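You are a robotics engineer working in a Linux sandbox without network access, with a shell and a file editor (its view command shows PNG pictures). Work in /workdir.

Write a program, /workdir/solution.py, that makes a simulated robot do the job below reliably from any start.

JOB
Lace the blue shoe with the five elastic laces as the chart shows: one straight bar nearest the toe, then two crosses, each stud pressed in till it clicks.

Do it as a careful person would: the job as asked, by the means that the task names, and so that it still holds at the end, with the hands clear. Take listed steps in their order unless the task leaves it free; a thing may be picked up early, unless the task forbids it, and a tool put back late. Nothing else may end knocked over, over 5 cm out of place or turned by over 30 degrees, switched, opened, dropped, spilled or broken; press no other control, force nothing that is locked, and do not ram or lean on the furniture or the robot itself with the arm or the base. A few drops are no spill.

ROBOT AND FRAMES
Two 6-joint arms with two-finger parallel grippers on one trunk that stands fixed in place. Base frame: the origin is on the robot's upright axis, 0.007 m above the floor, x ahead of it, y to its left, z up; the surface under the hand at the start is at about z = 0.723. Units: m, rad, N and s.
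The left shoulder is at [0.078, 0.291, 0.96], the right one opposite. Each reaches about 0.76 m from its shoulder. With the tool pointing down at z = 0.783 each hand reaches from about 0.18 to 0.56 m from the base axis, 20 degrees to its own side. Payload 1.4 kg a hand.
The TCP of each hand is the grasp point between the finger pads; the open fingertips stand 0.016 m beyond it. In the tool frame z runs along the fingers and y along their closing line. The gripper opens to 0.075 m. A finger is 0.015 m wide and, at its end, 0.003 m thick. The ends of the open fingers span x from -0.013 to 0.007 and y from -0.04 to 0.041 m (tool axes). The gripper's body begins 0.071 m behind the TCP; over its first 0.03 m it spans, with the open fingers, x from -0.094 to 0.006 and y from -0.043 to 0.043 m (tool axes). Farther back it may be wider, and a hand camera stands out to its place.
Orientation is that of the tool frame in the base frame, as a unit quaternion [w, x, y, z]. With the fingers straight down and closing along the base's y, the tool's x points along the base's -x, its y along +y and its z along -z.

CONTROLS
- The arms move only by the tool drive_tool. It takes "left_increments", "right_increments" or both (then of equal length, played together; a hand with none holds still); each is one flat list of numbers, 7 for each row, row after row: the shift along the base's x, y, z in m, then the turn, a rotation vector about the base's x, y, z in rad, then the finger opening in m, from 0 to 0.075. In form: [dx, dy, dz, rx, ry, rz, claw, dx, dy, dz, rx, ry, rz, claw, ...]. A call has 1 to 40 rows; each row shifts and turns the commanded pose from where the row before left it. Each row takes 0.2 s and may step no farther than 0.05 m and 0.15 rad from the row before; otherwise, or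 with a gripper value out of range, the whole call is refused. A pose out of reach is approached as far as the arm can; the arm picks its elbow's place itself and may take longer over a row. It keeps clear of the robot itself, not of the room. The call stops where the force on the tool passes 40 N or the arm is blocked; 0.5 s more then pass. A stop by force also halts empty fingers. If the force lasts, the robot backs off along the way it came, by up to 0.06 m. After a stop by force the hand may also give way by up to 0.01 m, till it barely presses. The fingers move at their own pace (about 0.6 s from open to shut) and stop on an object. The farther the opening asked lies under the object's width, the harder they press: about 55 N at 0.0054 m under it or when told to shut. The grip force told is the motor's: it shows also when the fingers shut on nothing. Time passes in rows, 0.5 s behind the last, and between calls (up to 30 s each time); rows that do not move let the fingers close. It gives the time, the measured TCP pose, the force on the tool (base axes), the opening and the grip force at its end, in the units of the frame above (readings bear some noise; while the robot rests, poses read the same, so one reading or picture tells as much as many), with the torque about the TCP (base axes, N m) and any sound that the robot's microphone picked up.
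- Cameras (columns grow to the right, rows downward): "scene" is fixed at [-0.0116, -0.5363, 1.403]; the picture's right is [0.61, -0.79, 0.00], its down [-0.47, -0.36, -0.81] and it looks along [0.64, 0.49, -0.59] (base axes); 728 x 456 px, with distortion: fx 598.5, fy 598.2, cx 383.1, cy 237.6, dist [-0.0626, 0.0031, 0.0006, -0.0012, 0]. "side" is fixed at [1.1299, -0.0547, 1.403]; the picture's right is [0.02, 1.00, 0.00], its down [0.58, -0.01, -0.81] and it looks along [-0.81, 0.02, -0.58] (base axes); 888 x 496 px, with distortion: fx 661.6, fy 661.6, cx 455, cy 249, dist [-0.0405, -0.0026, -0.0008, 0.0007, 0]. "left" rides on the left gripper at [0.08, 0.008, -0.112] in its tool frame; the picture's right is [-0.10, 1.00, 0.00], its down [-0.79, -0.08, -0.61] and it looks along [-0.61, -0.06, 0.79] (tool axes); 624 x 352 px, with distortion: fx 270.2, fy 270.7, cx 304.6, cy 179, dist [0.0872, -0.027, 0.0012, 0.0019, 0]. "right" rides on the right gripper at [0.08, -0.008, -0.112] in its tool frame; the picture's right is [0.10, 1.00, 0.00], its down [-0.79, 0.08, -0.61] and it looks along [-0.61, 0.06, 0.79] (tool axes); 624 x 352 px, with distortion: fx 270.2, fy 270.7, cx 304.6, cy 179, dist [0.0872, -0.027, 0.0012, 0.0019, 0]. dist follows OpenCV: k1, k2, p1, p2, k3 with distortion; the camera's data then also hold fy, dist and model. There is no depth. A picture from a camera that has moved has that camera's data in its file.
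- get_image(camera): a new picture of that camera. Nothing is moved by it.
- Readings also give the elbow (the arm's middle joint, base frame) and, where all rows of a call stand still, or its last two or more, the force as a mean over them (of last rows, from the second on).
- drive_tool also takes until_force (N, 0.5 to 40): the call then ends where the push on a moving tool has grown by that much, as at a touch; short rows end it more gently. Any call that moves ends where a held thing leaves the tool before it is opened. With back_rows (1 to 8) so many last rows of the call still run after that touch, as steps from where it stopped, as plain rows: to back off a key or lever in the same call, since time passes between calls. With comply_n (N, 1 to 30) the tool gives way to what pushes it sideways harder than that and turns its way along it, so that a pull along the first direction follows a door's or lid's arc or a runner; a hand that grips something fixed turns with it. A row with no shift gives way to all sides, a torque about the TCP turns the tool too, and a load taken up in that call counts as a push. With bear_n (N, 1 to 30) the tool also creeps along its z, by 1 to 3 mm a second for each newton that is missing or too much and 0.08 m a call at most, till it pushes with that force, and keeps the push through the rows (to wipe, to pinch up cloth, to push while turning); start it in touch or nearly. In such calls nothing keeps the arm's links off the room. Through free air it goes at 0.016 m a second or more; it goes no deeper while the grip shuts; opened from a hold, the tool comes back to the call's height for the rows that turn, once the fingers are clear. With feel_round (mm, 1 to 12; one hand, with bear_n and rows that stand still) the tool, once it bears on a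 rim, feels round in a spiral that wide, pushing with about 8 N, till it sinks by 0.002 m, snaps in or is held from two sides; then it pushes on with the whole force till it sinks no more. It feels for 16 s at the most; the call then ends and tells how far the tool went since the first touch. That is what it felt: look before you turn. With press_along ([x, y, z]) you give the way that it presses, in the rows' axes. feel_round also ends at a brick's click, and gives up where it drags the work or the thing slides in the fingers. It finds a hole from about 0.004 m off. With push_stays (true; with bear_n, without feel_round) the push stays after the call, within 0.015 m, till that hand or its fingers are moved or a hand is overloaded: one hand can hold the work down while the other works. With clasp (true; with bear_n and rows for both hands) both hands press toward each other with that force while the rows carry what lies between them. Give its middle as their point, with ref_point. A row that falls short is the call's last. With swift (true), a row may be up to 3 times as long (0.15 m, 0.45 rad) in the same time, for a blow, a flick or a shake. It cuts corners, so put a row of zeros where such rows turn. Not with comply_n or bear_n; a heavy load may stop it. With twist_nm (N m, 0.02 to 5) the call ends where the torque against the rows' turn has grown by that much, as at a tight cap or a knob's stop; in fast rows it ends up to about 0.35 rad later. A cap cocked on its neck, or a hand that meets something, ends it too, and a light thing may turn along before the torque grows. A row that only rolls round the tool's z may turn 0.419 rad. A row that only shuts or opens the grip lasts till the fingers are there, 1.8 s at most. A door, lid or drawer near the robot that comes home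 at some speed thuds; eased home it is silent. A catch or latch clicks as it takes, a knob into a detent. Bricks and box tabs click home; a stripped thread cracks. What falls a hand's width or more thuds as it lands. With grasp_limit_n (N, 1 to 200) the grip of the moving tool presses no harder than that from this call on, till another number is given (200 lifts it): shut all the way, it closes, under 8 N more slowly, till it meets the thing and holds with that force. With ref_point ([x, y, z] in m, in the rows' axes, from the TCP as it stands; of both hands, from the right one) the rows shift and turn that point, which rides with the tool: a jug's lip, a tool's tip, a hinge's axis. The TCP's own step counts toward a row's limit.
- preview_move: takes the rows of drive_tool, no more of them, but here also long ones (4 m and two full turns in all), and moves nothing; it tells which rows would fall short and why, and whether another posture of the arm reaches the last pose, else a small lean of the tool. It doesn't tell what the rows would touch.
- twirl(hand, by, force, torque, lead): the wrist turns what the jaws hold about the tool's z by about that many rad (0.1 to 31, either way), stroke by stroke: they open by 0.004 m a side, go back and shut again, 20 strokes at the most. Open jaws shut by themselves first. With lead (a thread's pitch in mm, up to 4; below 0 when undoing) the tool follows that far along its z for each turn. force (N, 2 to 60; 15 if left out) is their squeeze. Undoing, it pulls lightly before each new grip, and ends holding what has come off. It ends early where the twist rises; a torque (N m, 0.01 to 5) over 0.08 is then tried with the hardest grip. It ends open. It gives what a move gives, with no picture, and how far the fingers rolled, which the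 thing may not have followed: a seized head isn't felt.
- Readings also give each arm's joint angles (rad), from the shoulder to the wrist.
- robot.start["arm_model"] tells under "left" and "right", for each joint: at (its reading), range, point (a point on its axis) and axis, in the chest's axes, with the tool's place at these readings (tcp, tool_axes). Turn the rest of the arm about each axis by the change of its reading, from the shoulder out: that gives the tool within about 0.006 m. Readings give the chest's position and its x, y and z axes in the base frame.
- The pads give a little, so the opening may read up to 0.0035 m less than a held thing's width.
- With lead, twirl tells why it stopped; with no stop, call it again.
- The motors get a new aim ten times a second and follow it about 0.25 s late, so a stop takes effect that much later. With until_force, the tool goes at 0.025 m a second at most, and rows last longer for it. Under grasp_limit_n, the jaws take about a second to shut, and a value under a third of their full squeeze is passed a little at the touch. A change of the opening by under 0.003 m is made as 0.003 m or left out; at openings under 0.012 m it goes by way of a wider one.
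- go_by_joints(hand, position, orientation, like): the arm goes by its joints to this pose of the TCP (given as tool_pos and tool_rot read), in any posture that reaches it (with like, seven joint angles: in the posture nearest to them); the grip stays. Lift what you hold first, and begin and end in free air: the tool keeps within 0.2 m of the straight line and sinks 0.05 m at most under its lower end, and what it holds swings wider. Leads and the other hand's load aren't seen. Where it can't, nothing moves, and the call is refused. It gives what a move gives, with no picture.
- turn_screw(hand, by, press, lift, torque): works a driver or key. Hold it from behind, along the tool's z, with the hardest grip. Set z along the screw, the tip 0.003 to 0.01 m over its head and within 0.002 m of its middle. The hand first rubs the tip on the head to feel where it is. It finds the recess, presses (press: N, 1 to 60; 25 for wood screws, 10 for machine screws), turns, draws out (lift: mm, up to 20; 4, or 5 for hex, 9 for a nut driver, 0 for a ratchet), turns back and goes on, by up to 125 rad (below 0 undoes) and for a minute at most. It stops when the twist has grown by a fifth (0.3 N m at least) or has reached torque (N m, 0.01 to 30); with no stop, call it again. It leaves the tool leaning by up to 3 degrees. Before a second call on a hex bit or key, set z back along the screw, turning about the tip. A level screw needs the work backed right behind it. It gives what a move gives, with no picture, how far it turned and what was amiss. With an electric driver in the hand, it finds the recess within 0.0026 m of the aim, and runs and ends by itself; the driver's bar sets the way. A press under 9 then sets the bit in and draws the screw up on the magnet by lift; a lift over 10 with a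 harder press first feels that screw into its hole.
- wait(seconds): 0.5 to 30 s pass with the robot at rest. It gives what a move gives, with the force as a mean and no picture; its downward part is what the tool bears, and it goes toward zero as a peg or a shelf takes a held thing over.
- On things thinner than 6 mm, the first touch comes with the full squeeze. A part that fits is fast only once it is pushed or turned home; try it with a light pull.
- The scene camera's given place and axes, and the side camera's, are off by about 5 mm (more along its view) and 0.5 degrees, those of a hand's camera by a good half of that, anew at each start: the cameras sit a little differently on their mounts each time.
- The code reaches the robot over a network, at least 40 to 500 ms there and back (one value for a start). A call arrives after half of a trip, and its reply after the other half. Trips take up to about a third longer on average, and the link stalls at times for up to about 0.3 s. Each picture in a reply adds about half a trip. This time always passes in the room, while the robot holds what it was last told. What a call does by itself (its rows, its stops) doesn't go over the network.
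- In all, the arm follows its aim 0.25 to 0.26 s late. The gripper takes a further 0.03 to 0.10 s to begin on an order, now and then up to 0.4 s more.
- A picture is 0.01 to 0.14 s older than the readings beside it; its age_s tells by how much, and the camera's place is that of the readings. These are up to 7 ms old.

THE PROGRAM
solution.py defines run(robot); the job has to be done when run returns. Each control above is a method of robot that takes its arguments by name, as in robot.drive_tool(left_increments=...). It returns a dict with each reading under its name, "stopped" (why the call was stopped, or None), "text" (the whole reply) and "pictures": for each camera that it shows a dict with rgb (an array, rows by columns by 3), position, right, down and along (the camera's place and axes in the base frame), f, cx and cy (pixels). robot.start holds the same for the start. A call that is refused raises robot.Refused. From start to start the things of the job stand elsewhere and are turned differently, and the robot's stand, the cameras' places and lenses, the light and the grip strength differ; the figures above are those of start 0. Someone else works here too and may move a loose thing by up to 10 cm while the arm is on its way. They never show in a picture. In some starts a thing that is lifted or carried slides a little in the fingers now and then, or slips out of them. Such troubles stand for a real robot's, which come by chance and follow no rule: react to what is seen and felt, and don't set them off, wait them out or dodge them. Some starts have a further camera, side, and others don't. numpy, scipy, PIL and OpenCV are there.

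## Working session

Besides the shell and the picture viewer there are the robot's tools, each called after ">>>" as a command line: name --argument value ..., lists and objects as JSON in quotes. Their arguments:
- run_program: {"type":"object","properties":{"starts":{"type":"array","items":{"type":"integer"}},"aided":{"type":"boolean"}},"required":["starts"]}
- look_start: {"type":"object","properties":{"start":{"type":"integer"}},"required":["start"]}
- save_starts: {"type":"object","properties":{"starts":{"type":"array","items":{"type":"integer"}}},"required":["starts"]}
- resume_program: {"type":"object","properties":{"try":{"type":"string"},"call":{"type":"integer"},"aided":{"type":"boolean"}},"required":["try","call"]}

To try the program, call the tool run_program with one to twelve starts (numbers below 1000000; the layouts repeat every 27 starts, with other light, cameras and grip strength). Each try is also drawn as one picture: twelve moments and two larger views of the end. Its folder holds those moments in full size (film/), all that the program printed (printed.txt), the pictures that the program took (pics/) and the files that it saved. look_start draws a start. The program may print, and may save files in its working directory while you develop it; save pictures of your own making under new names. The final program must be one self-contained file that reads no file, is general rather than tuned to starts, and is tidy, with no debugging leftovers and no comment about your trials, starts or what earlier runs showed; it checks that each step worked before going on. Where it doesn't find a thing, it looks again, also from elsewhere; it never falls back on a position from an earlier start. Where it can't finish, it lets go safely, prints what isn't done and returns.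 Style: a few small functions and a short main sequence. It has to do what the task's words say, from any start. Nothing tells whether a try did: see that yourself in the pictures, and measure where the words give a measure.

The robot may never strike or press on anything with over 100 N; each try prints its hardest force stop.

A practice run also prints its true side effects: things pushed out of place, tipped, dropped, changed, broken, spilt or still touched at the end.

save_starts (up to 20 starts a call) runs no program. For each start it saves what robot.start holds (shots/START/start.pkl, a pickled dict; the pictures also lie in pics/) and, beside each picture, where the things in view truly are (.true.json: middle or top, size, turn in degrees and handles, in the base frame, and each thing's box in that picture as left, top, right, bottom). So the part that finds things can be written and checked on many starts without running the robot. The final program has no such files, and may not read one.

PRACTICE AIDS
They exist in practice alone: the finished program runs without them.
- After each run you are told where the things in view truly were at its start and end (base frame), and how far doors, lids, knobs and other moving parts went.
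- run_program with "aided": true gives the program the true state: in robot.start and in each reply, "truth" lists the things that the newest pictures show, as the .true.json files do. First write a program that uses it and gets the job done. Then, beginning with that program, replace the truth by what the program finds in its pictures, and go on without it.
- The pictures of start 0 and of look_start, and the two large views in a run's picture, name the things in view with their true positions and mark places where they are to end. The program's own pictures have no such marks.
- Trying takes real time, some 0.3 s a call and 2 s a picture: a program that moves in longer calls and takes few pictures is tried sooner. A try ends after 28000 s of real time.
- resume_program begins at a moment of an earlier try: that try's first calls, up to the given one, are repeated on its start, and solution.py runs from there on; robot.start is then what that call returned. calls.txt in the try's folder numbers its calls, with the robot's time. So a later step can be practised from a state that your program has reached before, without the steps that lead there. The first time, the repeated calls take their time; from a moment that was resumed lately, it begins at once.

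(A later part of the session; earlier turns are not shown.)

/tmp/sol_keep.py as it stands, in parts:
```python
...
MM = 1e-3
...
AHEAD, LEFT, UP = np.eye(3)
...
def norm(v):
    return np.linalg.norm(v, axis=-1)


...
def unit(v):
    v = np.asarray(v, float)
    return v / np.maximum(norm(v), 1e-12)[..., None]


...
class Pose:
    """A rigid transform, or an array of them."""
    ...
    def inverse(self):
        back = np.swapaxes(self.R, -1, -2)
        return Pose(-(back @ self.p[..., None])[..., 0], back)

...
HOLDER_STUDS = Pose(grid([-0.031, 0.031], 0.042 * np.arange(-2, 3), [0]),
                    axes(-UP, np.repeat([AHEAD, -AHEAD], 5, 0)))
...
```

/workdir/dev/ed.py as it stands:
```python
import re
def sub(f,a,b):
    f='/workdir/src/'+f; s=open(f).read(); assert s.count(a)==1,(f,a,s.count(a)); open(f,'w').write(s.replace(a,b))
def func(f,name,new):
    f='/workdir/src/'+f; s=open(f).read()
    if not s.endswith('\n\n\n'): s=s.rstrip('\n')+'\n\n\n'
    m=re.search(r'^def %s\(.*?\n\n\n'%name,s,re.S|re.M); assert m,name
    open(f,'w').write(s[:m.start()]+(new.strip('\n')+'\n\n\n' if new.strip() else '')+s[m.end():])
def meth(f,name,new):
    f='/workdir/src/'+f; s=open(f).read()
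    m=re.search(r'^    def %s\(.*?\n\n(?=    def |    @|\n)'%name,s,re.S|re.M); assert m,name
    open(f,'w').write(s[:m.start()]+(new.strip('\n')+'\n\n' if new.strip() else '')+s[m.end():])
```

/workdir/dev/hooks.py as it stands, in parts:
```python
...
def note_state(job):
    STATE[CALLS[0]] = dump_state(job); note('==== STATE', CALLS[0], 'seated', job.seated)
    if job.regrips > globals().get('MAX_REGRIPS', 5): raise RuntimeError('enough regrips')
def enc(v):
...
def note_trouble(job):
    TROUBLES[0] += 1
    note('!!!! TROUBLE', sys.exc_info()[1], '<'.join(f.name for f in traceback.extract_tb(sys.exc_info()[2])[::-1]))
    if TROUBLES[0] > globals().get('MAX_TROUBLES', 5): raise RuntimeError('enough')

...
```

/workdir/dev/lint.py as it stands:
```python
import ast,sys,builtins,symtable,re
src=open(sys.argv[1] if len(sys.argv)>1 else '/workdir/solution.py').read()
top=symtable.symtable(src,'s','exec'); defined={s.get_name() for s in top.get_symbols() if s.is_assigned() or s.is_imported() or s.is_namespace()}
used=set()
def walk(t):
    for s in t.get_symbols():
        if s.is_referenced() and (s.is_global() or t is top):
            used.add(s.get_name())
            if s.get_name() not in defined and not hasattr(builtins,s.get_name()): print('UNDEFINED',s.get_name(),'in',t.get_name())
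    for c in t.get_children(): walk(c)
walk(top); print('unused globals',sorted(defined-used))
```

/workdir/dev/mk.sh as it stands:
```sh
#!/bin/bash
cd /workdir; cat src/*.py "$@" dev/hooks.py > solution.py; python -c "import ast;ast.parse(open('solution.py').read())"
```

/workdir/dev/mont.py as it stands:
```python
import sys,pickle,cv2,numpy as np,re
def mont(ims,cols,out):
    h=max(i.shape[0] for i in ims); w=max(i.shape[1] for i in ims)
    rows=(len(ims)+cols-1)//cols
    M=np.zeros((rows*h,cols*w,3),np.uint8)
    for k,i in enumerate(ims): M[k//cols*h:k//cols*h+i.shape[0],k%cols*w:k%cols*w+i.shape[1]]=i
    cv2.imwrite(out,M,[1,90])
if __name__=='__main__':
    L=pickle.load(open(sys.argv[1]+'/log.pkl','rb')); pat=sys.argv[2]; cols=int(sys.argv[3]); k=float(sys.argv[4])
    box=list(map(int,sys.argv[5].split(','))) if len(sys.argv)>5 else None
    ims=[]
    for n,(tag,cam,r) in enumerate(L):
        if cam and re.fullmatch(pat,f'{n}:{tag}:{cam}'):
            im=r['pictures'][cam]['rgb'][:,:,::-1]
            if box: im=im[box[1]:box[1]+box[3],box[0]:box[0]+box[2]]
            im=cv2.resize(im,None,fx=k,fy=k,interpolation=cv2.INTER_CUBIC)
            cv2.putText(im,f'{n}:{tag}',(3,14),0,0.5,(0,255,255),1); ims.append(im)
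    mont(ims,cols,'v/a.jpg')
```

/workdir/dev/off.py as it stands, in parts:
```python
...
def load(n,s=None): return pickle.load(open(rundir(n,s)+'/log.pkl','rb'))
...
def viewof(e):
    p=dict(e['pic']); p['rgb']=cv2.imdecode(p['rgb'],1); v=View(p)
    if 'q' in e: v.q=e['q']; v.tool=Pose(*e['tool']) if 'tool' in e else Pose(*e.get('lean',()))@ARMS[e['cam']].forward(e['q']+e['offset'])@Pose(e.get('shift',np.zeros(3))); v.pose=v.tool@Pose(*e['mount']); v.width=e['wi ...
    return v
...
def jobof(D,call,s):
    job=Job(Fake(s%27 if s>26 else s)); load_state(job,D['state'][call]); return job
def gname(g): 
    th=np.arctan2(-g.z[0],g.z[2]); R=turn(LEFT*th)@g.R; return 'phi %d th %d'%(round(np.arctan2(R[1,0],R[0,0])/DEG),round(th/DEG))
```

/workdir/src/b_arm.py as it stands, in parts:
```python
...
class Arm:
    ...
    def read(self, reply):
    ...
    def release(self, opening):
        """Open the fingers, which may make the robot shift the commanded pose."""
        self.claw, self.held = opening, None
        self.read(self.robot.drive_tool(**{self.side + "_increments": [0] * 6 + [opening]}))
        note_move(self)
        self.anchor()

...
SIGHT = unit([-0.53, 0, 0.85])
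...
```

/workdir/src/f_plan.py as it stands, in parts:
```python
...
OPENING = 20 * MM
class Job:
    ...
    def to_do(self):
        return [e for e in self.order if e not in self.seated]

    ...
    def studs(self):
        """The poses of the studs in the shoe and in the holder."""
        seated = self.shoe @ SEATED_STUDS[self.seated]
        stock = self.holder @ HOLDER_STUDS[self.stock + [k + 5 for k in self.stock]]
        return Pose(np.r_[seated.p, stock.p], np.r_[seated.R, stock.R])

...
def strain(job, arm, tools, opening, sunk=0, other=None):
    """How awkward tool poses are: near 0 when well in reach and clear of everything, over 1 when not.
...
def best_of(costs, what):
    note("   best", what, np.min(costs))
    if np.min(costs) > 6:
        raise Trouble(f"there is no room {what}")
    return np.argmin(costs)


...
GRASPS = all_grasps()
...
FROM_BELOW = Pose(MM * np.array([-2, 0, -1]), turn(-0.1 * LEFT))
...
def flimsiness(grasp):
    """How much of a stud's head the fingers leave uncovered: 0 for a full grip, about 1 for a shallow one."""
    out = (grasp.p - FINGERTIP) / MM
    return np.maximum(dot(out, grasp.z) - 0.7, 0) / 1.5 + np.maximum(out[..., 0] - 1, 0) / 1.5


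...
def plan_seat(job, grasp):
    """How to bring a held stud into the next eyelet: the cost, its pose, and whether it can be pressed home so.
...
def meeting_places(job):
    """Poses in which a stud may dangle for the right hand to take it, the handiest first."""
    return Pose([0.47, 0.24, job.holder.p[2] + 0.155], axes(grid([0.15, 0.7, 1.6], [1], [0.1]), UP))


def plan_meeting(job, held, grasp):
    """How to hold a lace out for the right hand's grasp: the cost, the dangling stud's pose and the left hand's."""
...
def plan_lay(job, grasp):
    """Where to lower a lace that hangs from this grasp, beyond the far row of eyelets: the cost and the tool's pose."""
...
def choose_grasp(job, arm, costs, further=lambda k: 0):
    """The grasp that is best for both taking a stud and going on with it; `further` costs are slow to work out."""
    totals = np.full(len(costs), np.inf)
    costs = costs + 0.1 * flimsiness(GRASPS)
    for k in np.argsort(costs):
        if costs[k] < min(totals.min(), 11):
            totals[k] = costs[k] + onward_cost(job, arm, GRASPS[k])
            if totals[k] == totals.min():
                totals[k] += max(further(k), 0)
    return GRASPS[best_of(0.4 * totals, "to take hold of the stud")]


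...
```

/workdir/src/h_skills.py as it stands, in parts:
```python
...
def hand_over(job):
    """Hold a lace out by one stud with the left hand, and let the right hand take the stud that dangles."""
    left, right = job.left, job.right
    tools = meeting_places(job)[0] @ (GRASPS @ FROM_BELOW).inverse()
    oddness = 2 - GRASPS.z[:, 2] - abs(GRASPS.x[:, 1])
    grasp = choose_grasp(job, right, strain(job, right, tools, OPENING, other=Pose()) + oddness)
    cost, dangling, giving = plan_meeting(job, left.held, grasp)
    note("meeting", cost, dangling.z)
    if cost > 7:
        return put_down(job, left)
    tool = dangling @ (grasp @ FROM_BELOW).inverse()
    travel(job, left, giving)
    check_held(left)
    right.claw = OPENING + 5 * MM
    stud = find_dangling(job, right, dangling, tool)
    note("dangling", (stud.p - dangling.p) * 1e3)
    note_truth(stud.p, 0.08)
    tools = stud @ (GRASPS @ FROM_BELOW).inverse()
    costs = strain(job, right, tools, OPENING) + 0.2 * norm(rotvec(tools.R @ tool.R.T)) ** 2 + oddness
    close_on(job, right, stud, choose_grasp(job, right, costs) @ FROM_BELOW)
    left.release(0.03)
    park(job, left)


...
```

```bash
cd /workdir && sed -i 's/moved (\\S+)/moved ([-.0-9]+)/g' /tmp/t.py && python /tmp/t.py
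```

```text
bad 42 33
1 56 mean [ 1.14 -0.47  0.45  1.88] std [0.69 2.4  3.92 3.46] fit [1.57 0.1 ] 0.3104138932788572
0 74 mean [ 0.84  0.08  0.02 -0.57] std [1.28 3.59 1.64 1.44] fit [-0.1  -0.48] -0.09338602744198583
33.0 [[0.6, -0.6], [0.4, 0.1], [0.8, 1.4], [1.8, 2.2], [0.2, 1.1]]
34.0 [[1.0, 0.6], [1.2, -0.3], [1.0, -0.2], [0.6, 1.4], [3.0, 2.7]]
35.0 [[1.0, 1.6], [1.6, 5.4], [1.4, 2.0], [0.0, 0.9], [0.6, 5.5]]
37.0 [[1.6, 2.3], [1.4, 0.5], [0.8, 0.4], [0.4, 1.1], [0.6, 0.5]]
38.0 [[2.0, 0.3], [0.6, 1.1], [0.6, 3.5], [2.4, 2.4], [1.6, 0.1]]
39.0 [[0.6, 1.1], [0.4, 1.2], [0.8, 1.7], [1.0, 2.7], [0.4, 1.8]]
40.0 [[1.8, 2.8], [0.2, 0.7], [0.0, 0.9], [0.8, 1.0], [0.6, -0.5]]
41.0 [[2.2, 1.3], [1.2, 2.5], [1.2, -0.8], [2.6, 2.4], [1.4, 1.1]]
43.0 [[1.0, 0.5], [2.6, 1.2], [1.6, 0.7], [1.4, 2.2], [0.6, 1.2]]
44.0 [[1.0, 2.4], [1.0, 0.3], [1.0, 3.0], [1.4, 1.5], [1.6, 1.1]]
45.0 [[0.8, 2.0]]
46.0 [[1.4, 2.8], [0.2, 1.7], [1.4, -0.0], [1.8, 3.3], [2.4, 25.8]]
```

```bash
cd /workdir && cat > /tmp/e.py <<'E'
exec(open('/workdir/dev/ed.py').read())
sub('f_plan.py','costs = costs + 0.1 * flimsiness(GRASPS)','costs = costs + 0.25 * flimsiness(GRASPS)')
sub('h_skills.py','''    left.release(0.03)
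''','''    right.held += 1.5 * MM * SIGHT  # the upper finger pushes the stud out by its cord, partly unseen
    left.release(0.03)
''')
E
python /tmp/e.py; sed -i "s/'MAX_REGRIPS', 5/'MAX_REGRIPS', 7/; s/'MAX_TROUBLES', 5/'MAX_TROUBLES', 9/" dev/hooks.py; cat > /tmp/t.py <<'E'
exec(open('/workdir/dev/off.py').read())
OUT[0]=open('/dev/null','w')
for r,s in [(42,40),(42,34),(43,46),(43,45),(43,33)]:
    D=load(r,s)
    for call in sorted(D['state'].keys()-{'shoe'}):
        job=jobof(D,call,s); job.laid=False
        if job.left.held is not None and job.right.held is None:
            right=job.right; t=time.time()
            tools = meeting_places(job)[0] @ (GRASPS @ FROM_BELOW).inverse()
            oddness = 2 - GRASPS.z[:, 2] - abs(GRASPS.x[:, 1])
            g = choose_grasp(job, right, strain(job, right, tools, OPENING, other=Pose()) + oddness)
            print(s,call,job.to_do[0],gname(g),g.p*1e3,'seat %.2f lay %.2f'%(plan_seat(job,g)[0],plan_lay(job,g)[0]),'meet %.2f'%plan_meeting(job,job.left.held,g)[0],'%.1fs'%(time.time()-t))
        elif job.left.held is None and job.right.held is None and job.astray is None and not job.tethered:
            laces=job.stock; studs = job.holder @ HOLDER_STUDS[laces]; tools = studs[:, None] @ GRASPS.inverse()
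            costs = np.array([[strain(job, arm, tools[k], OPENING, MM) + extra + norm(studs.p[k] - arm.base) for k in range(len(laces))] for arm, extra in ((job.left, 0), (job.right, 2))])
            costs += 3 * norm(tools.z - unit(0.7 * job.holder.x - UP)) ** 2
            side, k, _ = np.unravel_index(best_of(costs, "at the holder"), costs.shape)
            g=choose_grasp(job, (job.left,job.right)[side], costs[side, k] - costs.min()); print('    holder',side,k,gname(g),g.p*1e3)
E
python /tmp/t.py
```

```text
    holder 0 4 phi 180 th -35 [ 0.91  0.   15.54]
40 64 5 phi -75 th -10 [ 0.96  0.   15.75] seat 0.06 lay 0.10 meet 2.07 1.0s
    holder 0 3 phi 180 th -35 [ 0.91  0.   15.54]
40 154 7 phi -75 th -10 [ 0.96  0.   15.75] seat 0.05 lay 0.11 meet 1.98 1.0s
    holder 0 2 phi 180 th -35 [ 0.91  0.   15.54]
40 253 6 phi -105 th 0 [ 1.   0.  15.7] seat 0.09 lay 0.18 meet 3.71 1.8s
    holder 0 1 phi 180 th -35 [ 0.91  0.   15.54]
40 369 9 phi -75 th -5 [ 0.97  0.   15.71] seat 0.09 lay 0.16 meet 3.71 1.4s
    holder 0 0 phi 180 th -35 [ 0.91  0.   15.54]
40 525 8 phi -90 th -10 [ 0.96  0.   15.75] seat 0.09 lay 0.12 meet 4.74 1.4s
    holder 0 4 phi 180 th -35 [ 0.91  0.   15.54]
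34 69 5 phi -90 th 0 [ 1.   0.  15.7] seat 0.01 lay 0.12 meet 2.33 0.7s
    holder 0 3 phi 180 th -35 [ 0.91  0.   15.54]
34 157 7 phi -90 th -5 [ 0.97  0.   15.71] seat 0.02 lay 0.12 meet 2.03 0.7s
    holder 0 2 phi 180 th -35 [ 0.91  0.   15.54]
34 245 6 phi -105 th 0 [ 1.   0.  15.7] seat 0.09 lay 0.14 meet 1.75 1.2s
34 268 6 phi -105 th 0 [ 1.   0.  15.7] seat 0.09 lay 0.14 meet 1.74 1.2s
    holder 0 1 phi 180 th -35 [ 0.91  0.   15.54]
34 389 9 phi -90 th 5 [ 1.03  0.   15.71] seat 0.61 lay 0.22 meet 2.51 8.2s
    holder 0 0 phi 180 th -40 [ 1.04  0.   15.53]
34 505 8 phi -105 th 0 [ 1.   0.  15.7] seat 0.36 lay 0.21 meet 1.64 4.9s
    holder 0 4 phi 180 th -35 [ 0.91  0.   15.54]
46 64 5 phi -75 th -10 [ 0.96  0.   15.75] seat 0.06 lay 0.10 meet 2.22 0.8s
    holder 0 3 phi 180 th -35 [ 0.91  0.   15.54]
46 148 7 phi -75 th -10 [ 0.96  0.   15.75] seat 0.05 lay 0.11 meet 2.22 1.3s
    holder 0 2 phi 180 th -35 [ 0.91  0.   15.54]
46 235 6 phi -105 th 0 [ 1.   0.  15.7] seat 0.09 lay 0.13 meet 3.83 1.6s
    holder 0 1 phi 180 th -35 [ 0.91  0.   15.54]
46 353 9 phi -105 th 5 [ 1.03  0.   15.71] seat 0.05 lay 0.22 meet 2.83 1.3s
46 487 9 phi -105 th 5 [ 1.03  0.   15.71] seat 0.05 lay 0.22 meet 3.24 1.3s
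46 508 9 phi -105 th 5 [ 1.03  0.   15.71] seat 0.05 lay 0.22 meet 3.24 1.3s
46 519 9 phi -105 th 5 [ 1.03  0.   15.71] seat 0.05 lay 0.22 meet 3.24 1.3s
46 534 9 phi -105 th 5 [ 1.03  0.   15.71] seat 0.05 lay 0.22 meet 3.24 1.4s
    holder 0 4 phi 180 th -35 [ 0.91  0.   15.54]
45 70 5 phi -75 th -10 [ 0.96  0.   15.75] seat 0.06 lay 0.11 meet 3.71 1.0s
    holder 0 3 phi 180 th -35 [ 0.91  0.   15.54]
45 158 7 phi -75 th -15 [ 0.95  0.   15.79] seat 0.10 lay 0.11 meet 1.88 1.1s
    holder 0 4 phi 180 th -35 [ 0.91  0.   15.54]
33 70 0 phi 90 th -5 [ 0.97  0.   15.71] seat 0.03 lay 0.15 meet 1.51 0.6s
    holder 0 3 phi 180 th -35 [ 0.91  0.   15.54]
33 161 2 phi 90 th -5 [ 0.97  0.   15.71] seat 0.02 lay 0.21 meet 1.59 0.9s
    holder 0 2 phi 180 th -35 [ 0.91  0.   15.54]
33 241 1 phi 105 th -10 [ 0.96  0.   15.75] seat 0.10 lay 0.12 meet 2.15 1.1s
    holder 0 1 phi 180 th -35 [ 0.91  0.   15.54]
33 355 4 phi 90 th -5 [ 0.97  0.   15.71] seat 0.15 lay 0.21 meet 1.59 1.2s
    holder 0 0 phi 180 th -40 [ 1.04  0.   15.53]
33 439 3 phi 90 th -5 [ 0.97  0.   15.71] seat 0.07 lay 0.21 meet 1.54 1.0s
```

```bash
cd /workdir && dev/mk.sh && python dev/lint.py
```

```text
UNDEFINED SAVED in note_resume
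unused globals ['contextlib', 'time']
```

>>> run_program --starts '[42,45,46,47,48,49,50,51,52,53,54,55]' --aided true

```text
start 42: the program ran to its end; ended at 1551 s after 635 calls; force stops 0; side effects: none; picture: runs/046_start42/film.png
truly, at the start (base frame, m): orange elastic lace middle [0.587, 0.031, 0.753]; lace stud middle [0.557, 0.04, 0.753], turned -107.0 degrees; lace stud middle [0.616, 0.022, 0.753], turned 73.0 degrees; orange elastic lace middle [0.574, -0.009, 0.753]; lace stud middle [0.545, 0.0, 0.753], turned -107.0 degrees; lace stud middle [0.604, -0.018, 0.753], turned 73.0 degrees; orange elastic lace middle [0.562, -0.049, 0.753]; lace stud middle [0.532, -0.04, 0.753], turned -107.0 degrees; lace stud middle [0.592, -0.058, 0.753], turned 73.0 degrees; orange elastic lace middle [0.55, -0.089, 0.753]; lace stud middle [0.52, -0.08, 0.753], turned -107.0 degrees; lace stud middle [0.579, -0.098, 0.753], turned 73.0 degrees; orange elastic lace middle [0.537, -0.129, 0.753]; lace stud middle [0.508, -0.12, 0.753], turned -107.0 degrees; lace stud middle [0.567, -0.138, 0.753], turned 73.0 degrees; blue shoe tongue middle [0.45, -0.39, 0.837], turned to -6.5 degrees (shut -43.0, open 0.0)
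truly, at the end (base frame, m): orange elastic lace middle [0.401, -0.381, 0.827]; lace stud middle [0.406, -0.359, 0.831], turned 167.0 degrees; lace stud middle [0.399, -0.404, 0.831], turned -10.0 degrees; orange elastic lace middle [0.429, -0.385, 0.842]; lace stud middle [0.421, -0.361, 0.839], turned -148.0 degrees; lace stud middle [0.43, -0.409, 0.848], turned 15.0 degrees; orange elastic lace middle [0.42, -0.382, 0.842]; lace stud middle [0.437, -0.364, 0.847], turned 140.0 degrees; lace stud middle [0.414, -0.406, 0.839], turned -32.0 degrees; orange elastic lace middle [0.453, -0.392, 0.857]; lace stud middle [0.453, -0.366, 0.855], turned -172.0 degrees; lace stud middle [0.462, -0.416, 0.857], turned 12.0 degrees; orange elastic lace middle [0.455, -0.387, 0.857]; lace stud middle [0.47, -0.367, 0.857], turned 144.0 degrees; lace stud middle [0.446, -0.411, 0.855], turned -29.0 degrees; blue shoe tongue middle [0.45, -0.389, 0.837], turned to -6.3 degrees (shut -43.0, open 0.0)
truly, parts that move: blue shoe tongue turns from -43 (shut) to 0 (open) degrees: -6.5 at the start, -6.5 to -6.3 on the way, -6.3 at the end
Trying again: the right hand holds no stud.
All ten studs have clicked home.

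start 45: the program ran to its end; ended at 2125 s after 859 calls; force stops 0; side effects: elastic a is still touched; picture: runs/046_start45/film.png
truly, at the start (base frame, m): orange elastic lace middle [0.514, 0.299, 0.738]; lace stud middle [0.484, 0.293, 0.738], turned -79.0 degrees; lace stud middle [0.545, 0.305, 0.738], turned 101.0 degrees; orange elastic lace middle [0.523, 0.258, 0.738]; lace stud middle [0.492, 0.252, 0.738], turned -79.0 degrees; lace stud middle [0.553, 0.264, 0.738], turned 101.0 degrees; orange elastic lace middle [0.531, 0.217, 0.738]; lace stud middle [0.5, 0.21, 0.738], turned -79.0 degrees; lace stud middle [0.561, 0.223, 0.738], turned 101.0 degrees; orange elastic lace middle [0.539, 0.175, 0.738]; lace stud middle [0.509, 0.169, 0.738], turned -79.0 degrees; lace stud middle [0.569, 0.181, 0.738], turned 101.0 degrees; orange elastic lace middle [0.547, 0.134, 0.738]; lace stud middle [0.517, 0.128, 0.738], turned -79.0 degrees; lace stud middle [0.578, 0.14, 0.738], turned 101.0 degrees; lace holder middle [0.531, 0.217, 0.728], turned -79.0 degrees
truly, at the end (base frame, m): orange elastic lace middle [0.51, -0.188, 0.814]; lace stud middle [0.515, -0.211, 0.816], turned 8.0 degrees; lace stud middle [0.507, -0.167, 0.815], turned -170.0 degrees; orange elastic lace middle [0.535, -0.183, 0.825]; lace stud middle [0.53, -0.209, 0.824], turned -14.0 degrees; lace stud middle [0.537, -0.161, 0.832], turned 148.0 degrees; orange elastic lace middle [0.537, -0.183, 0.827]; lace stud middle [0.545, -0.206, 0.832], turned 21.0 degrees; lace stud middle [0.522, -0.164, 0.824], turned -143.0 degrees; orange elastic lace middle [0.556, -0.177, 0.839]; lace stud middle [0.55, -0.2, 0.84], turned -140.0 degrees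; lace stud middle [0.569, -0.154, 0.841], turned 141.0 degrees; orange elastic lace middle [0.547, 0.134, 0.738]; lace stud middle [0.517, 0.128, 0.738], turned -79.0 degrees; lace stud middle [0.577, 0.14, 0.738], turned 101.0 degrees; blue shoe tongue middle [0.558, -0.181, 0.821], turned to -7.2 degrees (shut -43.0, open 0.0)
truly, parts that move: blue shoe tongue turns from -43 (shut) to 0 (open) degrees: -6.5 at the start, -9 to -6.5 on the way, -7.2 at the end
Taking a new grip: something is in the way of the right hand.
Trying again: something is in the way of the right hand.
Trying again: there is no room to look.
Taking a new grip: something is in the way of the right hand.
Trying again: something is in the way of the right hand.
Taking a new grip: something is in the way of the right hand.
Taking a new grip: the stud cannot be brought to its eyelet in this grip.
Taking a new grip: the stud cannot be brought to its eyelet in this grip.
Trying again: something is in the way of the right hand.
Trying again: the right hand holds no stud.
_TROUBLES', 9): raise RuntimeError('enough')
                                                       ^^^^^^^^^^^^^^^^^^^^^^^^^^^^
RuntimeError: enough

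start 46: the program ran to its end; ended at 1527 s after 581 calls; force stops 0; side effects: none; picture: runs/046_start46/film.png
truly, at the start (base frame, m): orange elastic lace middle [0.587, 0.096, 0.748]; lace stud middle [0.557, 0.106, 0.748], turned -108.0 degrees; lace stud middle [0.617, 0.087, 0.748], turned 72.0 degrees; orange elastic lace middle [0.574, 0.056, 0.748]; lace stud middle [0.545, 0.066, 0.748], turned -108.0 degrees; lace stud middle [0.604, 0.047, 0.748], turned 72.0 degrees; orange elastic lace middle [0.562, 0.016, 0.748]; lace stud middle [0.532, 0.026, 0.748], turned -108.0 degrees; lace stud middle [0.591, 0.007, 0.748], turned 72.0 degrees; orange elastic lace middle [0.549, -0.024, 0.748]; lace stud middle [0.519, -0.014, 0.748], turned -108.0 degrees; lace stud middle [0.578, -0.033, 0.748], turned 72.0 degrees; orange elastic lace middle [0.536, -0.064, 0.748]; lace stud middle [0.507, -0.054, 0.748], turned -108.0 degrees; lace stud middle [0.566, -0.073, 0.748], turned 72.0 degrees; blue shoe tongue middle [0.487, -0.384, 0.832], turned to -6.5 degrees (shut -43.0, open 0.0)
truly, at the end (base frame, m): orange elastic lace middle [0.438, -0.371, 0.825]; lace stud middle [0.437, -0.394, 0.827], turned -16.0 degrees; lace stud middle [0.45, -0.351, 0.826], turned 166.0 degrees; orange elastic lace middle [0.468, -0.379, 0.836]; lace stud middle [0.452, -0.398, 0.834], turned -47.0 degrees; lace stud middle [0.479, -0.359, 0.842], turned 138.0 degrees; orange elastic lace middle [0.468, -0.38, 0.837]; lace stud middle [0.467, -0.403, 0.842], turned 18.0 degrees; lace stud middle [0.465, -0.355, 0.834], turned -172.0 degrees; orange elastic lace middle [0.499, -0.387, 0.856]; lace stud middle [0.482, -0.407, 0.85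], turned -37.0 degrees; lace stud middle [0.512, -0.366, 0.851], turned 145.0 degrees; orange elastic lace middle [0.497, -0.389, 0.857]; lace stud middle [0.499, -0.414, 0.852], turned 24.0 degrees; lace stud middle [0.495, -0.363, 0.85], turned -177.0 degrees; blue shoe tongue middle [0.489, -0.385, 0.832], turned to -6.5 degrees (shut -43.0, open 0.0)
truly, parts that move: blue shoe tongue turns from -43 (shut) to 0 (open) degrees: -6.5 at the start, -6.6 to -6.5 on the way, -6.5 at the end
All ten studs have clicked home.

start 47: the program ran to its end; ended at 1749 s after 739 calls; force stops 0; side effects: none; picture: runs/046_start47/film.png
truly, at the start (base frame, m): orange elastic lace middle [0.565, 0.003, 0.746]; lace stud middle [0.535, 0.005, 0.746], turned -93.0 degrees; lace stud middle [0.596, 0.001, 0.746], turned 87.0 degrees; orange elastic lace middle [0.563, -0.039, 0.746]; lace stud middle [0.532, -0.037, 0.746], turned -93.0 degrees; lace stud middle [0.594, -0.041, 0.746], turned 87.0 degrees; orange elastic lace middle [0.561, -0.081, 0.746]; lace stud middle [0.53, -0.079, 0.746], turned -93.0 degrees; lace stud middle [0.592, -0.082, 0.746], turned 87.0 degrees; orange elastic lace middle [0.559, -0.123, 0.746]; lace stud middle [0.528, -0.121, 0.746], turned -93.0 degrees; lace stud middle [0.59, -0.124, 0.746], turned 87.0 degrees; orange elastic lace middle [0.557, -0.165, 0.746]; lace stud middle [0.526, -0.163, 0.746], turned -93.0 degrees; lace stud middle [0.587, -0.166, 0.746], turned 87.0 degrees; blue shoe tongue middle [0.465, -0.376, 0.83], turned to -6.5 degrees (shut -43.0, open 0.0)
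truly, at the end (base frame, m): orange elastic lace middle [0.421, -0.367, 0.821]; lace stud middle [0.417, -0.389, 0.825], turned -14.0 degrees; lace stud middle [0.427, -0.345, 0.824], turned 169.0 degrees; orange elastic lace middle [0.446, -0.371, 0.834]; lace stud middle [0.432, -0.392, 0.833], turned -24.0 degrees; lace stud middle [0.457, -0.351, 0.841], turned 143.0 degrees; orange elastic lace middle [0.446, -0.372, 0.835]; lace stud middle [0.447, -0.396, 0.841], turned 12.0 degrees; lace stud middle [0.441, -0.348, 0.832], turned -168.0 degrees; orange elastic lace middle [0.478, -0.377, 0.852]; lace stud middle [0.463, -0.399, 0.849], turned -33.0 degrees; lace stud middle [0.489, -0.356, 0.85], turned 151.0 degrees; orange elastic lace middle [0.478, -0.378, 0.854]; lace stud middle [0.48, -0.404, 0.851], turned 13.0 degrees; lace stud middle [0.472, -0.354, 0.849], turned -173.0 degrees; blue shoe tongue middle [0.468, -0.377, 0.83], turned to -6.5 degrees (shut -43.0, open 0.0)
truly, parts that move: blue shoe tongue turns from -43 (shut) to 0 (open) degrees: -6.5 at the start, -6.5 to -6.3 on the way, -6.5 at the end
Trying again: the laces in the holder cannot be made out.
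Taking a new grip: the stud cannot be brought to its eyelet in this grip.
All ten studs have clicked home.

start 48: the program ran to its end; ended at 1542 s after 636 calls; force stops 0; side effects: none; picture: runs/046_start48/film.png
truly, at the start (base frame, m): orange elastic lace middle [0.588, 0.206, 0.747]; lace stud middle [0.558, 0.213, 0.747], turned -104.0 degrees; lace stud middle [0.618, 0.198, 0.747], turned 76.0 degrees; orange elastic lace middle [0.578, 0.165, 0.747]; lace stud middle [0.548, 0.173, 0.747], turned -104.0 degrees; lace stud middle [0.608, 0.157, 0.747], turned 76.0 degrees; orange elastic lace middle [0.567, 0.124, 0.747]; lace stud middle [0.537, 0.132, 0.747], turned -104.0 degrees; lace stud middle [0.597, 0.117, 0.747], turned 76.0 degrees; orange elastic lace middle [0.557, 0.084, 0.747]; lace stud middle [0.527, 0.091, 0.747], turned -104.0 degrees; lace stud middle [0.587, 0.076, 0.747], turned 76.0 degrees; orange elastic lace middle [0.547, 0.043, 0.747]; lace stud middle [0.516, 0.05, 0.747], turned -104.0 degrees; lace stud middle [0.577, 0.035, 0.747], turned 76.0 degrees; blue shoe tongue middle [0.537, -0.342, 0.831], turned to -6.5 degrees (shut -43.0, open 0.0)
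truly, at the end (base frame, m): orange elastic lace middle [0.515, -0.342, 0.834]; lace stud middle [0.506, -0.319, 0.833], turned -154.0 degrees; lace stud middle [0.522, -0.364, 0.842], turned 26.0 degrees; orange elastic lace middle [0.49, -0.341, 0.822]; lace stud middle [0.491, -0.319, 0.825], turned -178.0 degrees; lace stud middle [0.491, -0.364, 0.825], turned -3.0 degrees; orange elastic lace middle [0.518, -0.342, 0.838]; lace stud middle [0.521, -0.318, 0.841], turned -177.0 degrees; lace stud middle [0.507, -0.364, 0.833], turned -23.0 degrees; orange elastic lace middle [0.539, -0.344, 0.853]; lace stud middle [0.537, -0.318, 0.849], turned -173.0 degrees; lace stud middle [0.555, -0.365, 0.851], turned 24.0 degrees; orange elastic lace middle [0.541, -0.338, 0.851]; lace stud middle [0.554, -0.316, 0.851], turned 152.0 degrees; lace stud middle [0.538, -0.364, 0.85], turned -20.0 degrees; blue shoe tongue middle [0.538, -0.341, 0.831], turned to -6.3 degrees (shut -43.0, open 0.0)
truly, parts that move: blue shoe tongue turns from -43 (shut) to 0 (open) degrees: -6.5 at the start, -6.6 to -6.3 on the way, -6.3 at the end
All ten studs have clicked home.

start 49: the program ran to its end; ended at 1530 s after 607 calls; force stops 0; side effects: none; picture: runs/046_start49/film.png
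truly, at the start (base frame, m): orange elastic lace middle [0.602, 0.112, 0.745]; lace stud middle [0.571, 0.111, 0.745], turned -89.0 degrees; lace stud middle [0.633, 0.113, 0.745], turned 91.0 degrees; orange elastic lace middle [0.603, 0.07, 0.745]; lace stud middle [0.572, 0.069, 0.745], turned -89.0 degrees; lace stud middle [0.634, 0.071, 0.745], turned 91.0 degrees; orange elastic lace middle [0.604, 0.028, 0.745]; lace stud middle [0.573, 0.027, 0.745], turned -89.0 degrees; lace stud middle [0.635, 0.029, 0.745], turned 91.0 degrees; orange elastic lace middle [0.605, -0.014, 0.745]; lace stud middle [0.574, -0.015, 0.745], turned -89.0 degrees; lace stud middle [0.636, -0.013, 0.745], turned 91.0 degrees; orange elastic lace middle [0.606, -0.056, 0.745]; lace stud middle [0.575, -0.057, 0.745], turned -89.0 degrees; lace stud middle [0.637, -0.055, 0.745], turned 91.0 degrees; blue shoe tongue middle [0.49, -0.332, 0.829], turned to -6.5 degrees (shut -43.0, open 0.0)
truly, at the end (base frame, m): orange elastic lace middle [0.445, -0.328, 0.82]; lace stud middle [0.443, -0.35, 0.823], turned -6.0 degrees; lace stud middle [0.447, -0.305, 0.823], turned 175.0 degrees; orange elastic lace middle [0.469, -0.328, 0.832]; lace stud middle [0.459, -0.351, 0.831], turned -28.0 degrees; lace stud middle [0.478, -0.307, 0.839], turned 149.0 degrees; orange elastic lace middle [0.472, -0.329, 0.836]; lace stud middle [0.473, -0.353, 0.84], turned -1.0 degrees; lace stud middle [0.462, -0.306, 0.831], turned -161.0 degrees; orange elastic lace middle [0.502, -0.332, 0.85]; lace stud middle [0.49, -0.354, 0.847], turned -34.0 degrees; lace stud middle [0.511, -0.308, 0.848], turned 157.0 degrees; orange elastic lace middle [0.505, -0.332, 0.853]; lace stud middle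 [0.507, -0.357, 0.85], turned -18.0 degrees; lace stud middle [0.494, -0.308, 0.847], turned -166.0 degrees; blue shoe tongue middle [0.492, -0.331, 0.829], turned to -5.9 degrees (shut -43.0, open 0.0)
truly, parts that move: blue shoe tongue turns from -43 (shut) to 0 (open) degrees: -6.5 at the start, -6.5 to -5.8 on the way, -5.9 at the end
Taking a new grip: the stud cannot be brought to its eyelet in this grip.
All ten studs have clicked home.

start 50: the program ran to its end; ended at 76 s after 24 calls; force stops 0; side effects: none; picture: runs/046_start50/film.png
truly, at the start (base frame, m): orange elastic lace middle [0.59, 0.114, 0.75]; lace stud middle [0.559, 0.113, 0.75], turned -87.0 degrees; lace stud middle [0.621, 0.116, 0.75], turned 93.0 degrees; orange elastic lace middle [0.592, 0.072, 0.75]; lace stud middle [0.561, 0.071, 0.75], turned -87.0 degrees; lace stud middle [0.623, 0.074, 0.75], turned 93.0 degrees; orange elastic lace middle [0.594, 0.03, 0.75]; lace stud middle [0.563, 0.029, 0.75], turned -87.0 degrees; lace stud middle [0.625, 0.032, 0.75], turned 93.0 degrees; orange elastic lace middle [0.596, -0.012, 0.75]; lace stud middle [0.565, -0.013, 0.75], turned -87.0 degrees; lace stud middle [0.627, -0.01, 0.75], turned 93.0 degrees; orange elastic lace middle [0.598, -0.053, 0.75]; lace stud middle [0.567, -0.055, 0.75], turned -87.0 degrees; lace stud middle [0.629, -0.052, 0.75], turned 93.0 degrees; blue shoe tongue middle [0.527, -0.347, 0.834], turned to -6.5 degrees (shut -43.0, open 0.0)
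truly, at the end (base frame, m): orange elastic lace middle [0.59, 0.114, 0.75]; lace stud middle [0.559, 0.113, 0.75], turned -87.0 degrees; lace stud middle [0.621, 0.116, 0.75], turned 93.0 degrees; orange elastic lace middle [0.592, 0.072, 0.75]; lace stud middle [0.561, 0.071, 0.75], turned -87.0 degrees; lace stud middle [0.623, 0.074, 0.75], turned 93.0 degrees; orange elastic lace middle [0.594, 0.03, 0.75]; lace stud middle [0.563, 0.029, 0.75], turned -87.0 degrees; lace stud middle [0.625, 0.032, 0.75], turned 93.0 degrees; orange elastic lace middle [0.596, -0.012, 0.75]; lace stud middle [0.565, -0.013, 0.75], turned -87.0 degrees; lace stud middle [0.627, -0.01, 0.75], turned 93.0 degrees; orange elastic lace middle [0.598, -0.053, 0.75]; lace stud middle [0.567, -0.055, 0.75], turned -87.0 degrees; lace stud middle [0.629, -0.052, 0.75], turned 93.0 degrees; blue shoe tongue middle [0.527, -0.347, 0.834], turned to -6.5 degrees (shut -43.0, open 0.0)
truly, parts that move: blue shoe tongue turns from -43 (shut) to 0 (open) degrees: -6.5 at the start, -6.5 to -6.5 on the way, -6.5 at the end
Not done: 10 of the 10 studs are not in the shoe, because the left camera does not show its fingers clearly.

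start 51: the program ran to its end; ended at 1565 s after 669 calls; force stops 0; side effects: none; picture: runs/046_start51/film.png
truly, at the start (base frame, m): orange elastic lace middle [0.546, 0.135, 0.755]; lace stud middle [0.516, 0.132, 0.755], turned -85.0 degrees; lace stud middle [0.577, 0.138, 0.755], turned 95.0 degrees; orange elastic lace middle [0.55, 0.093, 0.755]; lace stud middle [0.52, 0.09, 0.755], turned -85.0 degrees; lace stud middle [0.581, 0.096, 0.755], turned 95.0 degrees; orange elastic lace middle [0.554, 0.052, 0.755]; lace stud middle [0.524, 0.049, 0.755], turned -85.0 degrees; lace stud middle [0.585, 0.054, 0.755], turned 95.0 degrees; orange elastic lace middle [0.558, 0.01, 0.755]; lace stud middle [0.528, 0.007, 0.755], turned -85.0 degrees; lace stud middle [0.589, 0.013, 0.755], turned 95.0 degrees; orange elastic lace middle [0.562, -0.032, 0.755]; lace stud middle [0.532, -0.035, 0.755], turned -85.0 degrees; lace stud middle [0.593, -0.029, 0.755], turned 95.0 degrees; blue shoe tongue middle [0.539, -0.272, 0.839], turned to -6.5 degrees (shut -43.0, open 0.0)
truly, at the end (base frame, m): orange elastic lace middle [0.5, -0.275, 0.833]; lace stud middle [0.496, -0.297, 0.834], turned -11.0 degrees; lace stud middle [0.494, -0.252, 0.833], turned -176.0 degrees; orange elastic lace middle [0.519, -0.272, 0.843]; lace stud middle [0.511, -0.296, 0.842], turned -17.0 degrees; lace stud middle [0.524, -0.249, 0.85], turned 157.0 degrees; orange elastic lace middle [0.523, -0.271, 0.849]; lace stud middle [0.527, -0.295, 0.85], turned -6.0 degrees; lace stud middle [0.508, -0.25, 0.842], turned -153.0 degrees; orange elastic lace middle [0.552, -0.27, 0.863]; lace stud middle [0.543, -0.294, 0.858], turned -16.0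 degrees; lace stud middle [0.557, -0.246, 0.859], turned 164.0 degrees; orange elastic lace middle [0.554, -0.271, 0.866]; lace stud middle [0.56, -0.295, 0.86], turned -5.0 degrees; lace stud middle [0.54, -0.248, 0.858], turned -158.0 degrees; blue shoe tongue middle [0.542, -0.271, 0.84], turned to -6.4 degrees (shut -43.0, open 0.0)
truly, parts that move: blue shoe tongue turns from -43 (shut) to 0 (open) degrees: -6.5 at the start, -6.7 to -6.4 on the way, -6.4 at the end
All ten studs have clicked home.

start 52: the program ran to its end; ended at 2484 s after 833 calls; force stops 1, the hardest at 53 N; side effects: none; picture: runs/046_start52/film.png
truly, at the start (base frame, m): orange elastic lace middle [0.56, 0.129, 0.747]; lace stud middle [0.529, 0.126, 0.747], turned -85.0 degrees; lace stud middle [0.591, 0.131, 0.747], turned 95.0 degrees; orange elastic lace middle [0.564, 0.087, 0.747]; lace stud middle [0.533, 0.084, 0.747], turned -85.0 degrees; lace stud middle [0.595, 0.089, 0.747], turned 95.0 degrees; orange elastic lace middle [0.567, 0.045, 0.747]; lace stud middle [0.536, 0.043, 0.747], turned -85.0 degrees; lace stud middle [0.598, 0.048, 0.747], turned 95.0 degrees; orange elastic lace middle [0.571, 0.003, 0.747]; lace stud middle [0.54, 0.001, 0.747], turned -85.0 degrees; lace stud middle [0.602, 0.006, 0.747], turned 95.0 degrees; orange elastic lace middle [0.574, -0.039, 0.747]; lace stud middle [0.543, -0.041, 0.747], turned -85.0 degrees; lace stud middle [0.605, -0.036, 0.747], turned 95.0 degrees; blue shoe tongue middle [0.536, -0.329, 0.831], turned to -6.5 degrees (shut -43.0, open 0.0)
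truly, at the end (base frame, m): orange elastic lace middle [0.491, -0.331, 0.822]; lace stud middle [0.493, -0.309, 0.825], turned 177.0 degrees; lace stud middle [0.491, -0.354, 0.825], turned -4.0 degrees; orange elastic lace middle [0.516, -0.333, 0.834]; lace stud middle [0.509, -0.31, 0.833], turned -156.0 degrees; lace stud middle [0.522, -0.356, 0.842], turned 23.0 degrees; orange elastic lace middle [0.518, -0.332, 0.837]; lace stud middle [0.524, -0.31, 0.842], turned 174.0 degrees; lace stud middle [0.507, -0.355, 0.833], turned -26.0 degrees; orange elastic lace middle [0.545, -0.336, 0.851]; lace stud middle [0.54, -0.311, 0.849], turned -166.0 degrees; lace stud middle [0.555, -0.359, 0.851], turned 19.0 degrees; orange elastic lace middle [0.557, -0.344, 0.851]; lace stud middle [0.584, -0.346, 0.845], turned -41.0 degrees; lace stud middle [0.538, -0.357, 0.849], turned -25.0 degrees; blue shoe tongue middle [0.541, -0.334, 0.828], turned to -9.4 degrees (shut -43.0, open 0.0)
truly, parts that move: blue shoe tongue turns from -43 (shut) to 0 (open) degrees: -6.5 at the start, -9.5 to -6.2 on the way, -9.4 at the end
Trying again: the right hand holds no stud.
Trying again: something is in the way of the right hand.
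Trying again: something is in the way of the right hand.
Trying again: the right hand holds no stud.
Taking a new grip: the right arm was stopped.
Trying again: something is in the way of the right hand.
Trying again: the right hand holds no stud.
Trying again: there is no room to look.
Trying again: there is no room to look.
Trying again: there is no room to look.
_TROUBLES', 9): raise RuntimeError('enough')
                                                       ^^^^^^^^^^^^^^^^^^^^^^^^^^^^
RuntimeError: enough

start 53: the program ran to its end; ended at 1606 s after 636 calls; force stops 0; side effects: none; picture: runs/046_start53/film.png
truly, at the start (base frame, m): orange elastic lace middle [0.639, 0.11, 0.755]; lace stud middle [0.611, 0.121, 0.755], turned -112.0 degrees; lace stud middle [0.668, 0.098, 0.755], turned 68.0 degrees; orange elastic lace middle [0.624, 0.071, 0.755]; lace stud middle [0.595, 0.082, 0.755], turned -112.0 degrees; lace stud middle [0.653, 0.059, 0.755], turned 68.0 degrees; orange elastic lace middle [0.608, 0.032, 0.755]; lace stud middle [0.579, 0.043, 0.755], turned -112.0 degrees; lace stud middle [0.637, 0.02, 0.755], turned 68.0 degrees; orange elastic lace middle [0.593, -0.007, 0.755]; lace stud middle [0.564, 0.004, 0.755], turned -112.0 degrees; lace stud middle [0.622, -0.019, 0.755], turned 68.0 degrees; orange elastic lace middle [0.577, -0.046, 0.755]; lace stud middle [0.548, -0.035, 0.755], turned -112.0 degrees; lace stud middle [0.606, -0.058, 0.755], turned 68.0 degrees; blue shoe tongue middle [0.444, -0.406, 0.839], turned to -6.5 degrees (shut -43.0, open 0.0)
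truly, at the end (base frame, m): orange elastic lace middle [0.427, -0.401, 0.844]; lace stud middle [0.409, -0.418, 0.841], turned -53.0 degrees; lace stud middle [0.438, -0.38, 0.849], turned 138.0 degrees; orange elastic lace middle [0.401, -0.392, 0.83]; lace stud middle [0.394, -0.413, 0.833], turned -18.0 degrees; lace stud middle [0.409, -0.37, 0.833], turned 163.0 degrees; orange elastic lace middle [0.417, -0.399, 0.844]; lace stud middle [0.423, -0.423, 0.849], turned 38.0 degrees; lace stud middle [0.424, -0.375, 0.841], turned -176.0 degrees; orange elastic lace middle [0.455, -0.409, 0.859]; lace stud middle [0.438, -0.429, 0.857], turned -43.0 degrees; lace stud middle [0.47, -0.389, 0.859], turned 146.0 degrees; orange elastic lace middle [0.458, -0.411, 0.863]; lace stud middle [0.454, -0.436, 0.86], turned -20.0 degrees; lace stud middle [0.453, -0.385, 0.857], turned -177.0 degrees; blue shoe tongue middle [0.447, -0.407, 0.839], turned to -6.5 degrees (shut -43.0, open 0.0)
truly, parts that move: blue shoe tongue turns from -43 (shut) to 0 (open) degrees: -6.5 at the start, -6.6 to -6.4 on the way, -6.5 at the end
Taking a new grip: the stud cannot be brought to its eyelet in this grip.
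All ten studs have clicked home.

start 54: the program ran to its end; ended at 1438 s after 588 calls; force stops 0; side effects: none; picture: runs/046_start54/film.png
truly, at the start (base frame, m): orange elastic lace middle [0.536, 0.136, 0.74]; lace stud middle [0.506, 0.136, 0.74], turned -90.0 degrees; lace stud middle [0.567, 0.136, 0.74], turned 90.0 degrees; orange elastic lace middle [0.537, 0.094, 0.74]; lace stud middle [0.506, 0.094, 0.74], turned -90.0 degrees; lace stud middle [0.568, 0.094, 0.74], turned 90.0 degrees; orange elastic lace middle [0.537, 0.052, 0.74]; lace stud middle [0.506, 0.052, 0.74], turned -90.0 degrees; lace stud middle [0.568, 0.052, 0.74], turned 90.0 degrees; orange elastic lace middle [0.537, 0.01, 0.74]; lace stud middle [0.506, 0.01, 0.74], turned -90.0 degrees; lace stud middle [0.568, 0.01, 0.74], turned 90.0 degrees; orange elastic lace middle [0.537, -0.032, 0.74]; lace stud middle [0.506, -0.032, 0.74], turned -90.0 degrees; lace stud middle [0.568, -0.032, 0.74], turned 90.0 degrees; blue shoe tongue middle [0.508, -0.295, 0.824], turned to -6.5 degrees (shut -43.0, open 0.0)
truly, at the end (base frame, m): orange elastic lace middle [0.456, -0.296, 0.817]; lace stud middle [0.461, -0.318, 0.818], turned -13.0 degrees; lace stud middle [0.462, -0.273, 0.818], turned 179.0 degrees; orange elastic lace middle [0.487, -0.296, 0.829]; lace stud middle [0.476, -0.318, 0.826], turned -23.0 degrees; lace stud middle [0.492, -0.273, 0.834], turned 156.0 degrees; orange elastic lace middle [0.487, -0.295, 0.832]; lace stud middle [0.491, -0.319, 0.835], turned 9.0 degrees; lace stud middle [0.477, -0.273, 0.826], turned -158.0 degrees; orange elastic lace middle [0.517, -0.295, 0.844]; lace stud middle [0.507, -0.319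, 0.843], turned -19.0 degrees; lace stud middle [0.525, -0.272, 0.844], turned 161.0 degrees; orange elastic lace middle [0.518, -0.298, 0.846]; lace stud middle [0.524, -0.322, 0.845], turned 14.0 degrees; lace stud middle [0.508, -0.273, 0.842], turned -162.0 degrees; blue shoe tongue middle [0.508, -0.296, 0.824], turned to -6.5 degrees (shut -43.0, open 0.0)
truly, parts that move: blue shoe tongue turns from -43 (shut) to 0 (open) degrees: -6.5 at the start, -6.5 to -6.5 on the way, -6.5 at the end
All ten studs have clicked home.

start 55: the program ran to its end; ended at 1666 s after 639 calls; force stops 0; side effects: none; picture: runs/046_start55/film.png
truly, at the start (base frame, m): orange elastic lace middle [0.642, 0.134, 0.744]; lace stud middle [0.613, 0.146, 0.744], turned -112.0 degrees; lace stud middle [0.671, 0.122, 0.744], turned 68.0 degrees; orange elastic lace middle [0.626, 0.095, 0.744]; lace stud middle [0.597, 0.107, 0.744], turned -112.0 degrees; lace stud middle [0.655, 0.083, 0.744], turned 68.0 degrees; orange elastic lace middle [0.61, 0.056, 0.744]; lace stud middle [0.582, 0.068, 0.744], turned -112.0 degrees; lace stud middle [0.639, 0.045, 0.744], turned 68.0 degrees; orange elastic lace middle [0.594, 0.017, 0.744]; lace stud middle [0.566, 0.029, 0.744], turned -112.0 degrees; lace stud middle [0.623, 0.006, 0.744], turned 68.0 degrees; orange elastic lace middle [0.579, -0.021, 0.744]; lace stud middle [0.55, -0.01, 0.744], turned -112.0 degrees; lace stud middle [0.607, -0.033, 0.744], turned 68.0 degrees; blue shoe tongue middle [0.504, -0.329, 0.828], turned to -6.5 degrees (shut -43.0, open 0.0)
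truly, at the end (base frame, m): orange elastic lace middle [0.485, -0.326, 0.833]; lace stud middle [0.488, -0.351, 0.839], turned 27.0 degrees; lace stud middle [0.477, -0.304, 0.83], turned -162.0 degrees; orange elastic lace middle [0.454, -0.325, 0.821]; lace stud middle [0.458, -0.348, 0.823], turned -5.0 degrees; lace stud middle [0.462, -0.303, 0.822], turned 176.0 degrees; orange elastic lace middle [0.487, -0.328, 0.834]; lace stud middle [0.473, -0.349, 0.831], turned -46.0 degrees; lace stud middle [0.492, -0.305, 0.839], turned 149.0 degrees; orange elastic lace middle [0.516, -0.329, 0.849]; lace stud middle [0.504, -0.352, 0.847], turned -23.0 degrees; lace stud middle [0.525, -0.306, 0.848], turned 156.0 degrees; orange elastic lace middle [0.517, -0.33, 0.851]; lace stud middle [0.521, -0.355, 0.849], turned 13.0 degrees; lace stud middle [0.508, -0.306, 0.847], turned -168.0 degrees; blue shoe tongue middle [0.507, -0.329, 0.828], turned to -6.6 degrees (shut -43.0, open 0.0)
truly, parts that move: blue shoe tongue turns from -43 (shut) to 0 (open) degrees: -6.5 at the start, -6.6 to -6.5 on the way, -6.6 at the end
All ten studs have clicked home.
```

```bash
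cd /workdir && cp -r src bak/src_046 && grep -H "^camera" runs/04[236]_*/out.txt | cut -c6-130 | awk '{print $1,$2,$NF}' | tr '\n' ';' | sed 's/\/out.txt:camera//g; s/start//g'; echo; grep "^camera" runs/046_start50/out.txt; cat > /tmp/t.py <<'E'
exec(open('/workdir/dev/off.py').read())
D=load(46,50); mont([viewof(e).rgb[:,:,::-1].astype(np.uint8) for e in D['log'][:2]],2,'v/a.jpg')
E
python /tmp/t.py
```

```text
042_33 left 0.984;042_33 right 0.897;042_34 left 0.992;042_34 right 0.976;042_35 left 0.968;042_35 right 0.841;042_37 left 1.0;042_37 right 0.921;042_38 left 0.968;042_38 right 0.841;042_40 left 0.984;042_40 right 0.881;043_33 left 0.984;043_33 right 0.889;043_39 left 0.968;043_39 right 0.937;043_41 left 0.976;043_41 right 0.937;043_42 left 0.968;043_42 right 0.905;043_43 left 0.96;043_43 right 0.96;043_44 left 0.984;043_44 right 0.865;043_45 left 0.992;043_45 right 0.722;043_45 right 0.873;043_46 left 0.952;043_46 right 0.857;046_42 left 0.968;046_42 right 0.889;046_45 left 0.992;046_45 right 0.714;046_45 right 0.857;046_46 left 0.96;046_46 right 0.833;046_47 left 0.992;046_47 right 0.952;046_48 left 0.937;046_48 right 0.786;046_48 right 0.881;046_49 left 0.96;046_49 right 0.944;046_50 left 0.77;046_50 left 0.444;046_50 left 0.302;046_50 left 0.254;046_51 left 0.976;046_51 right 0.881;046_52 left 0.976;046_52 right 0.937;046_53 left 0.984;046_53 right 0.952;046_54 left 0.905;046_54 right 0.913;046_55 left 0.984;046_55 right 0.968;
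camera left [-1.22 -2.14  3.33  0.89  3.08 -8.49] 0.77
camera left [  8.08 -10.74  13.63 -83.86 -72.36   5.81] 0.444
camera left [ 2.15  7.9   5.47 69.79 -2.85  4.35] 0.302
camera left [  1.55 -11.11   8.18 -80.44  -0.96  -2.69] 0.254
```

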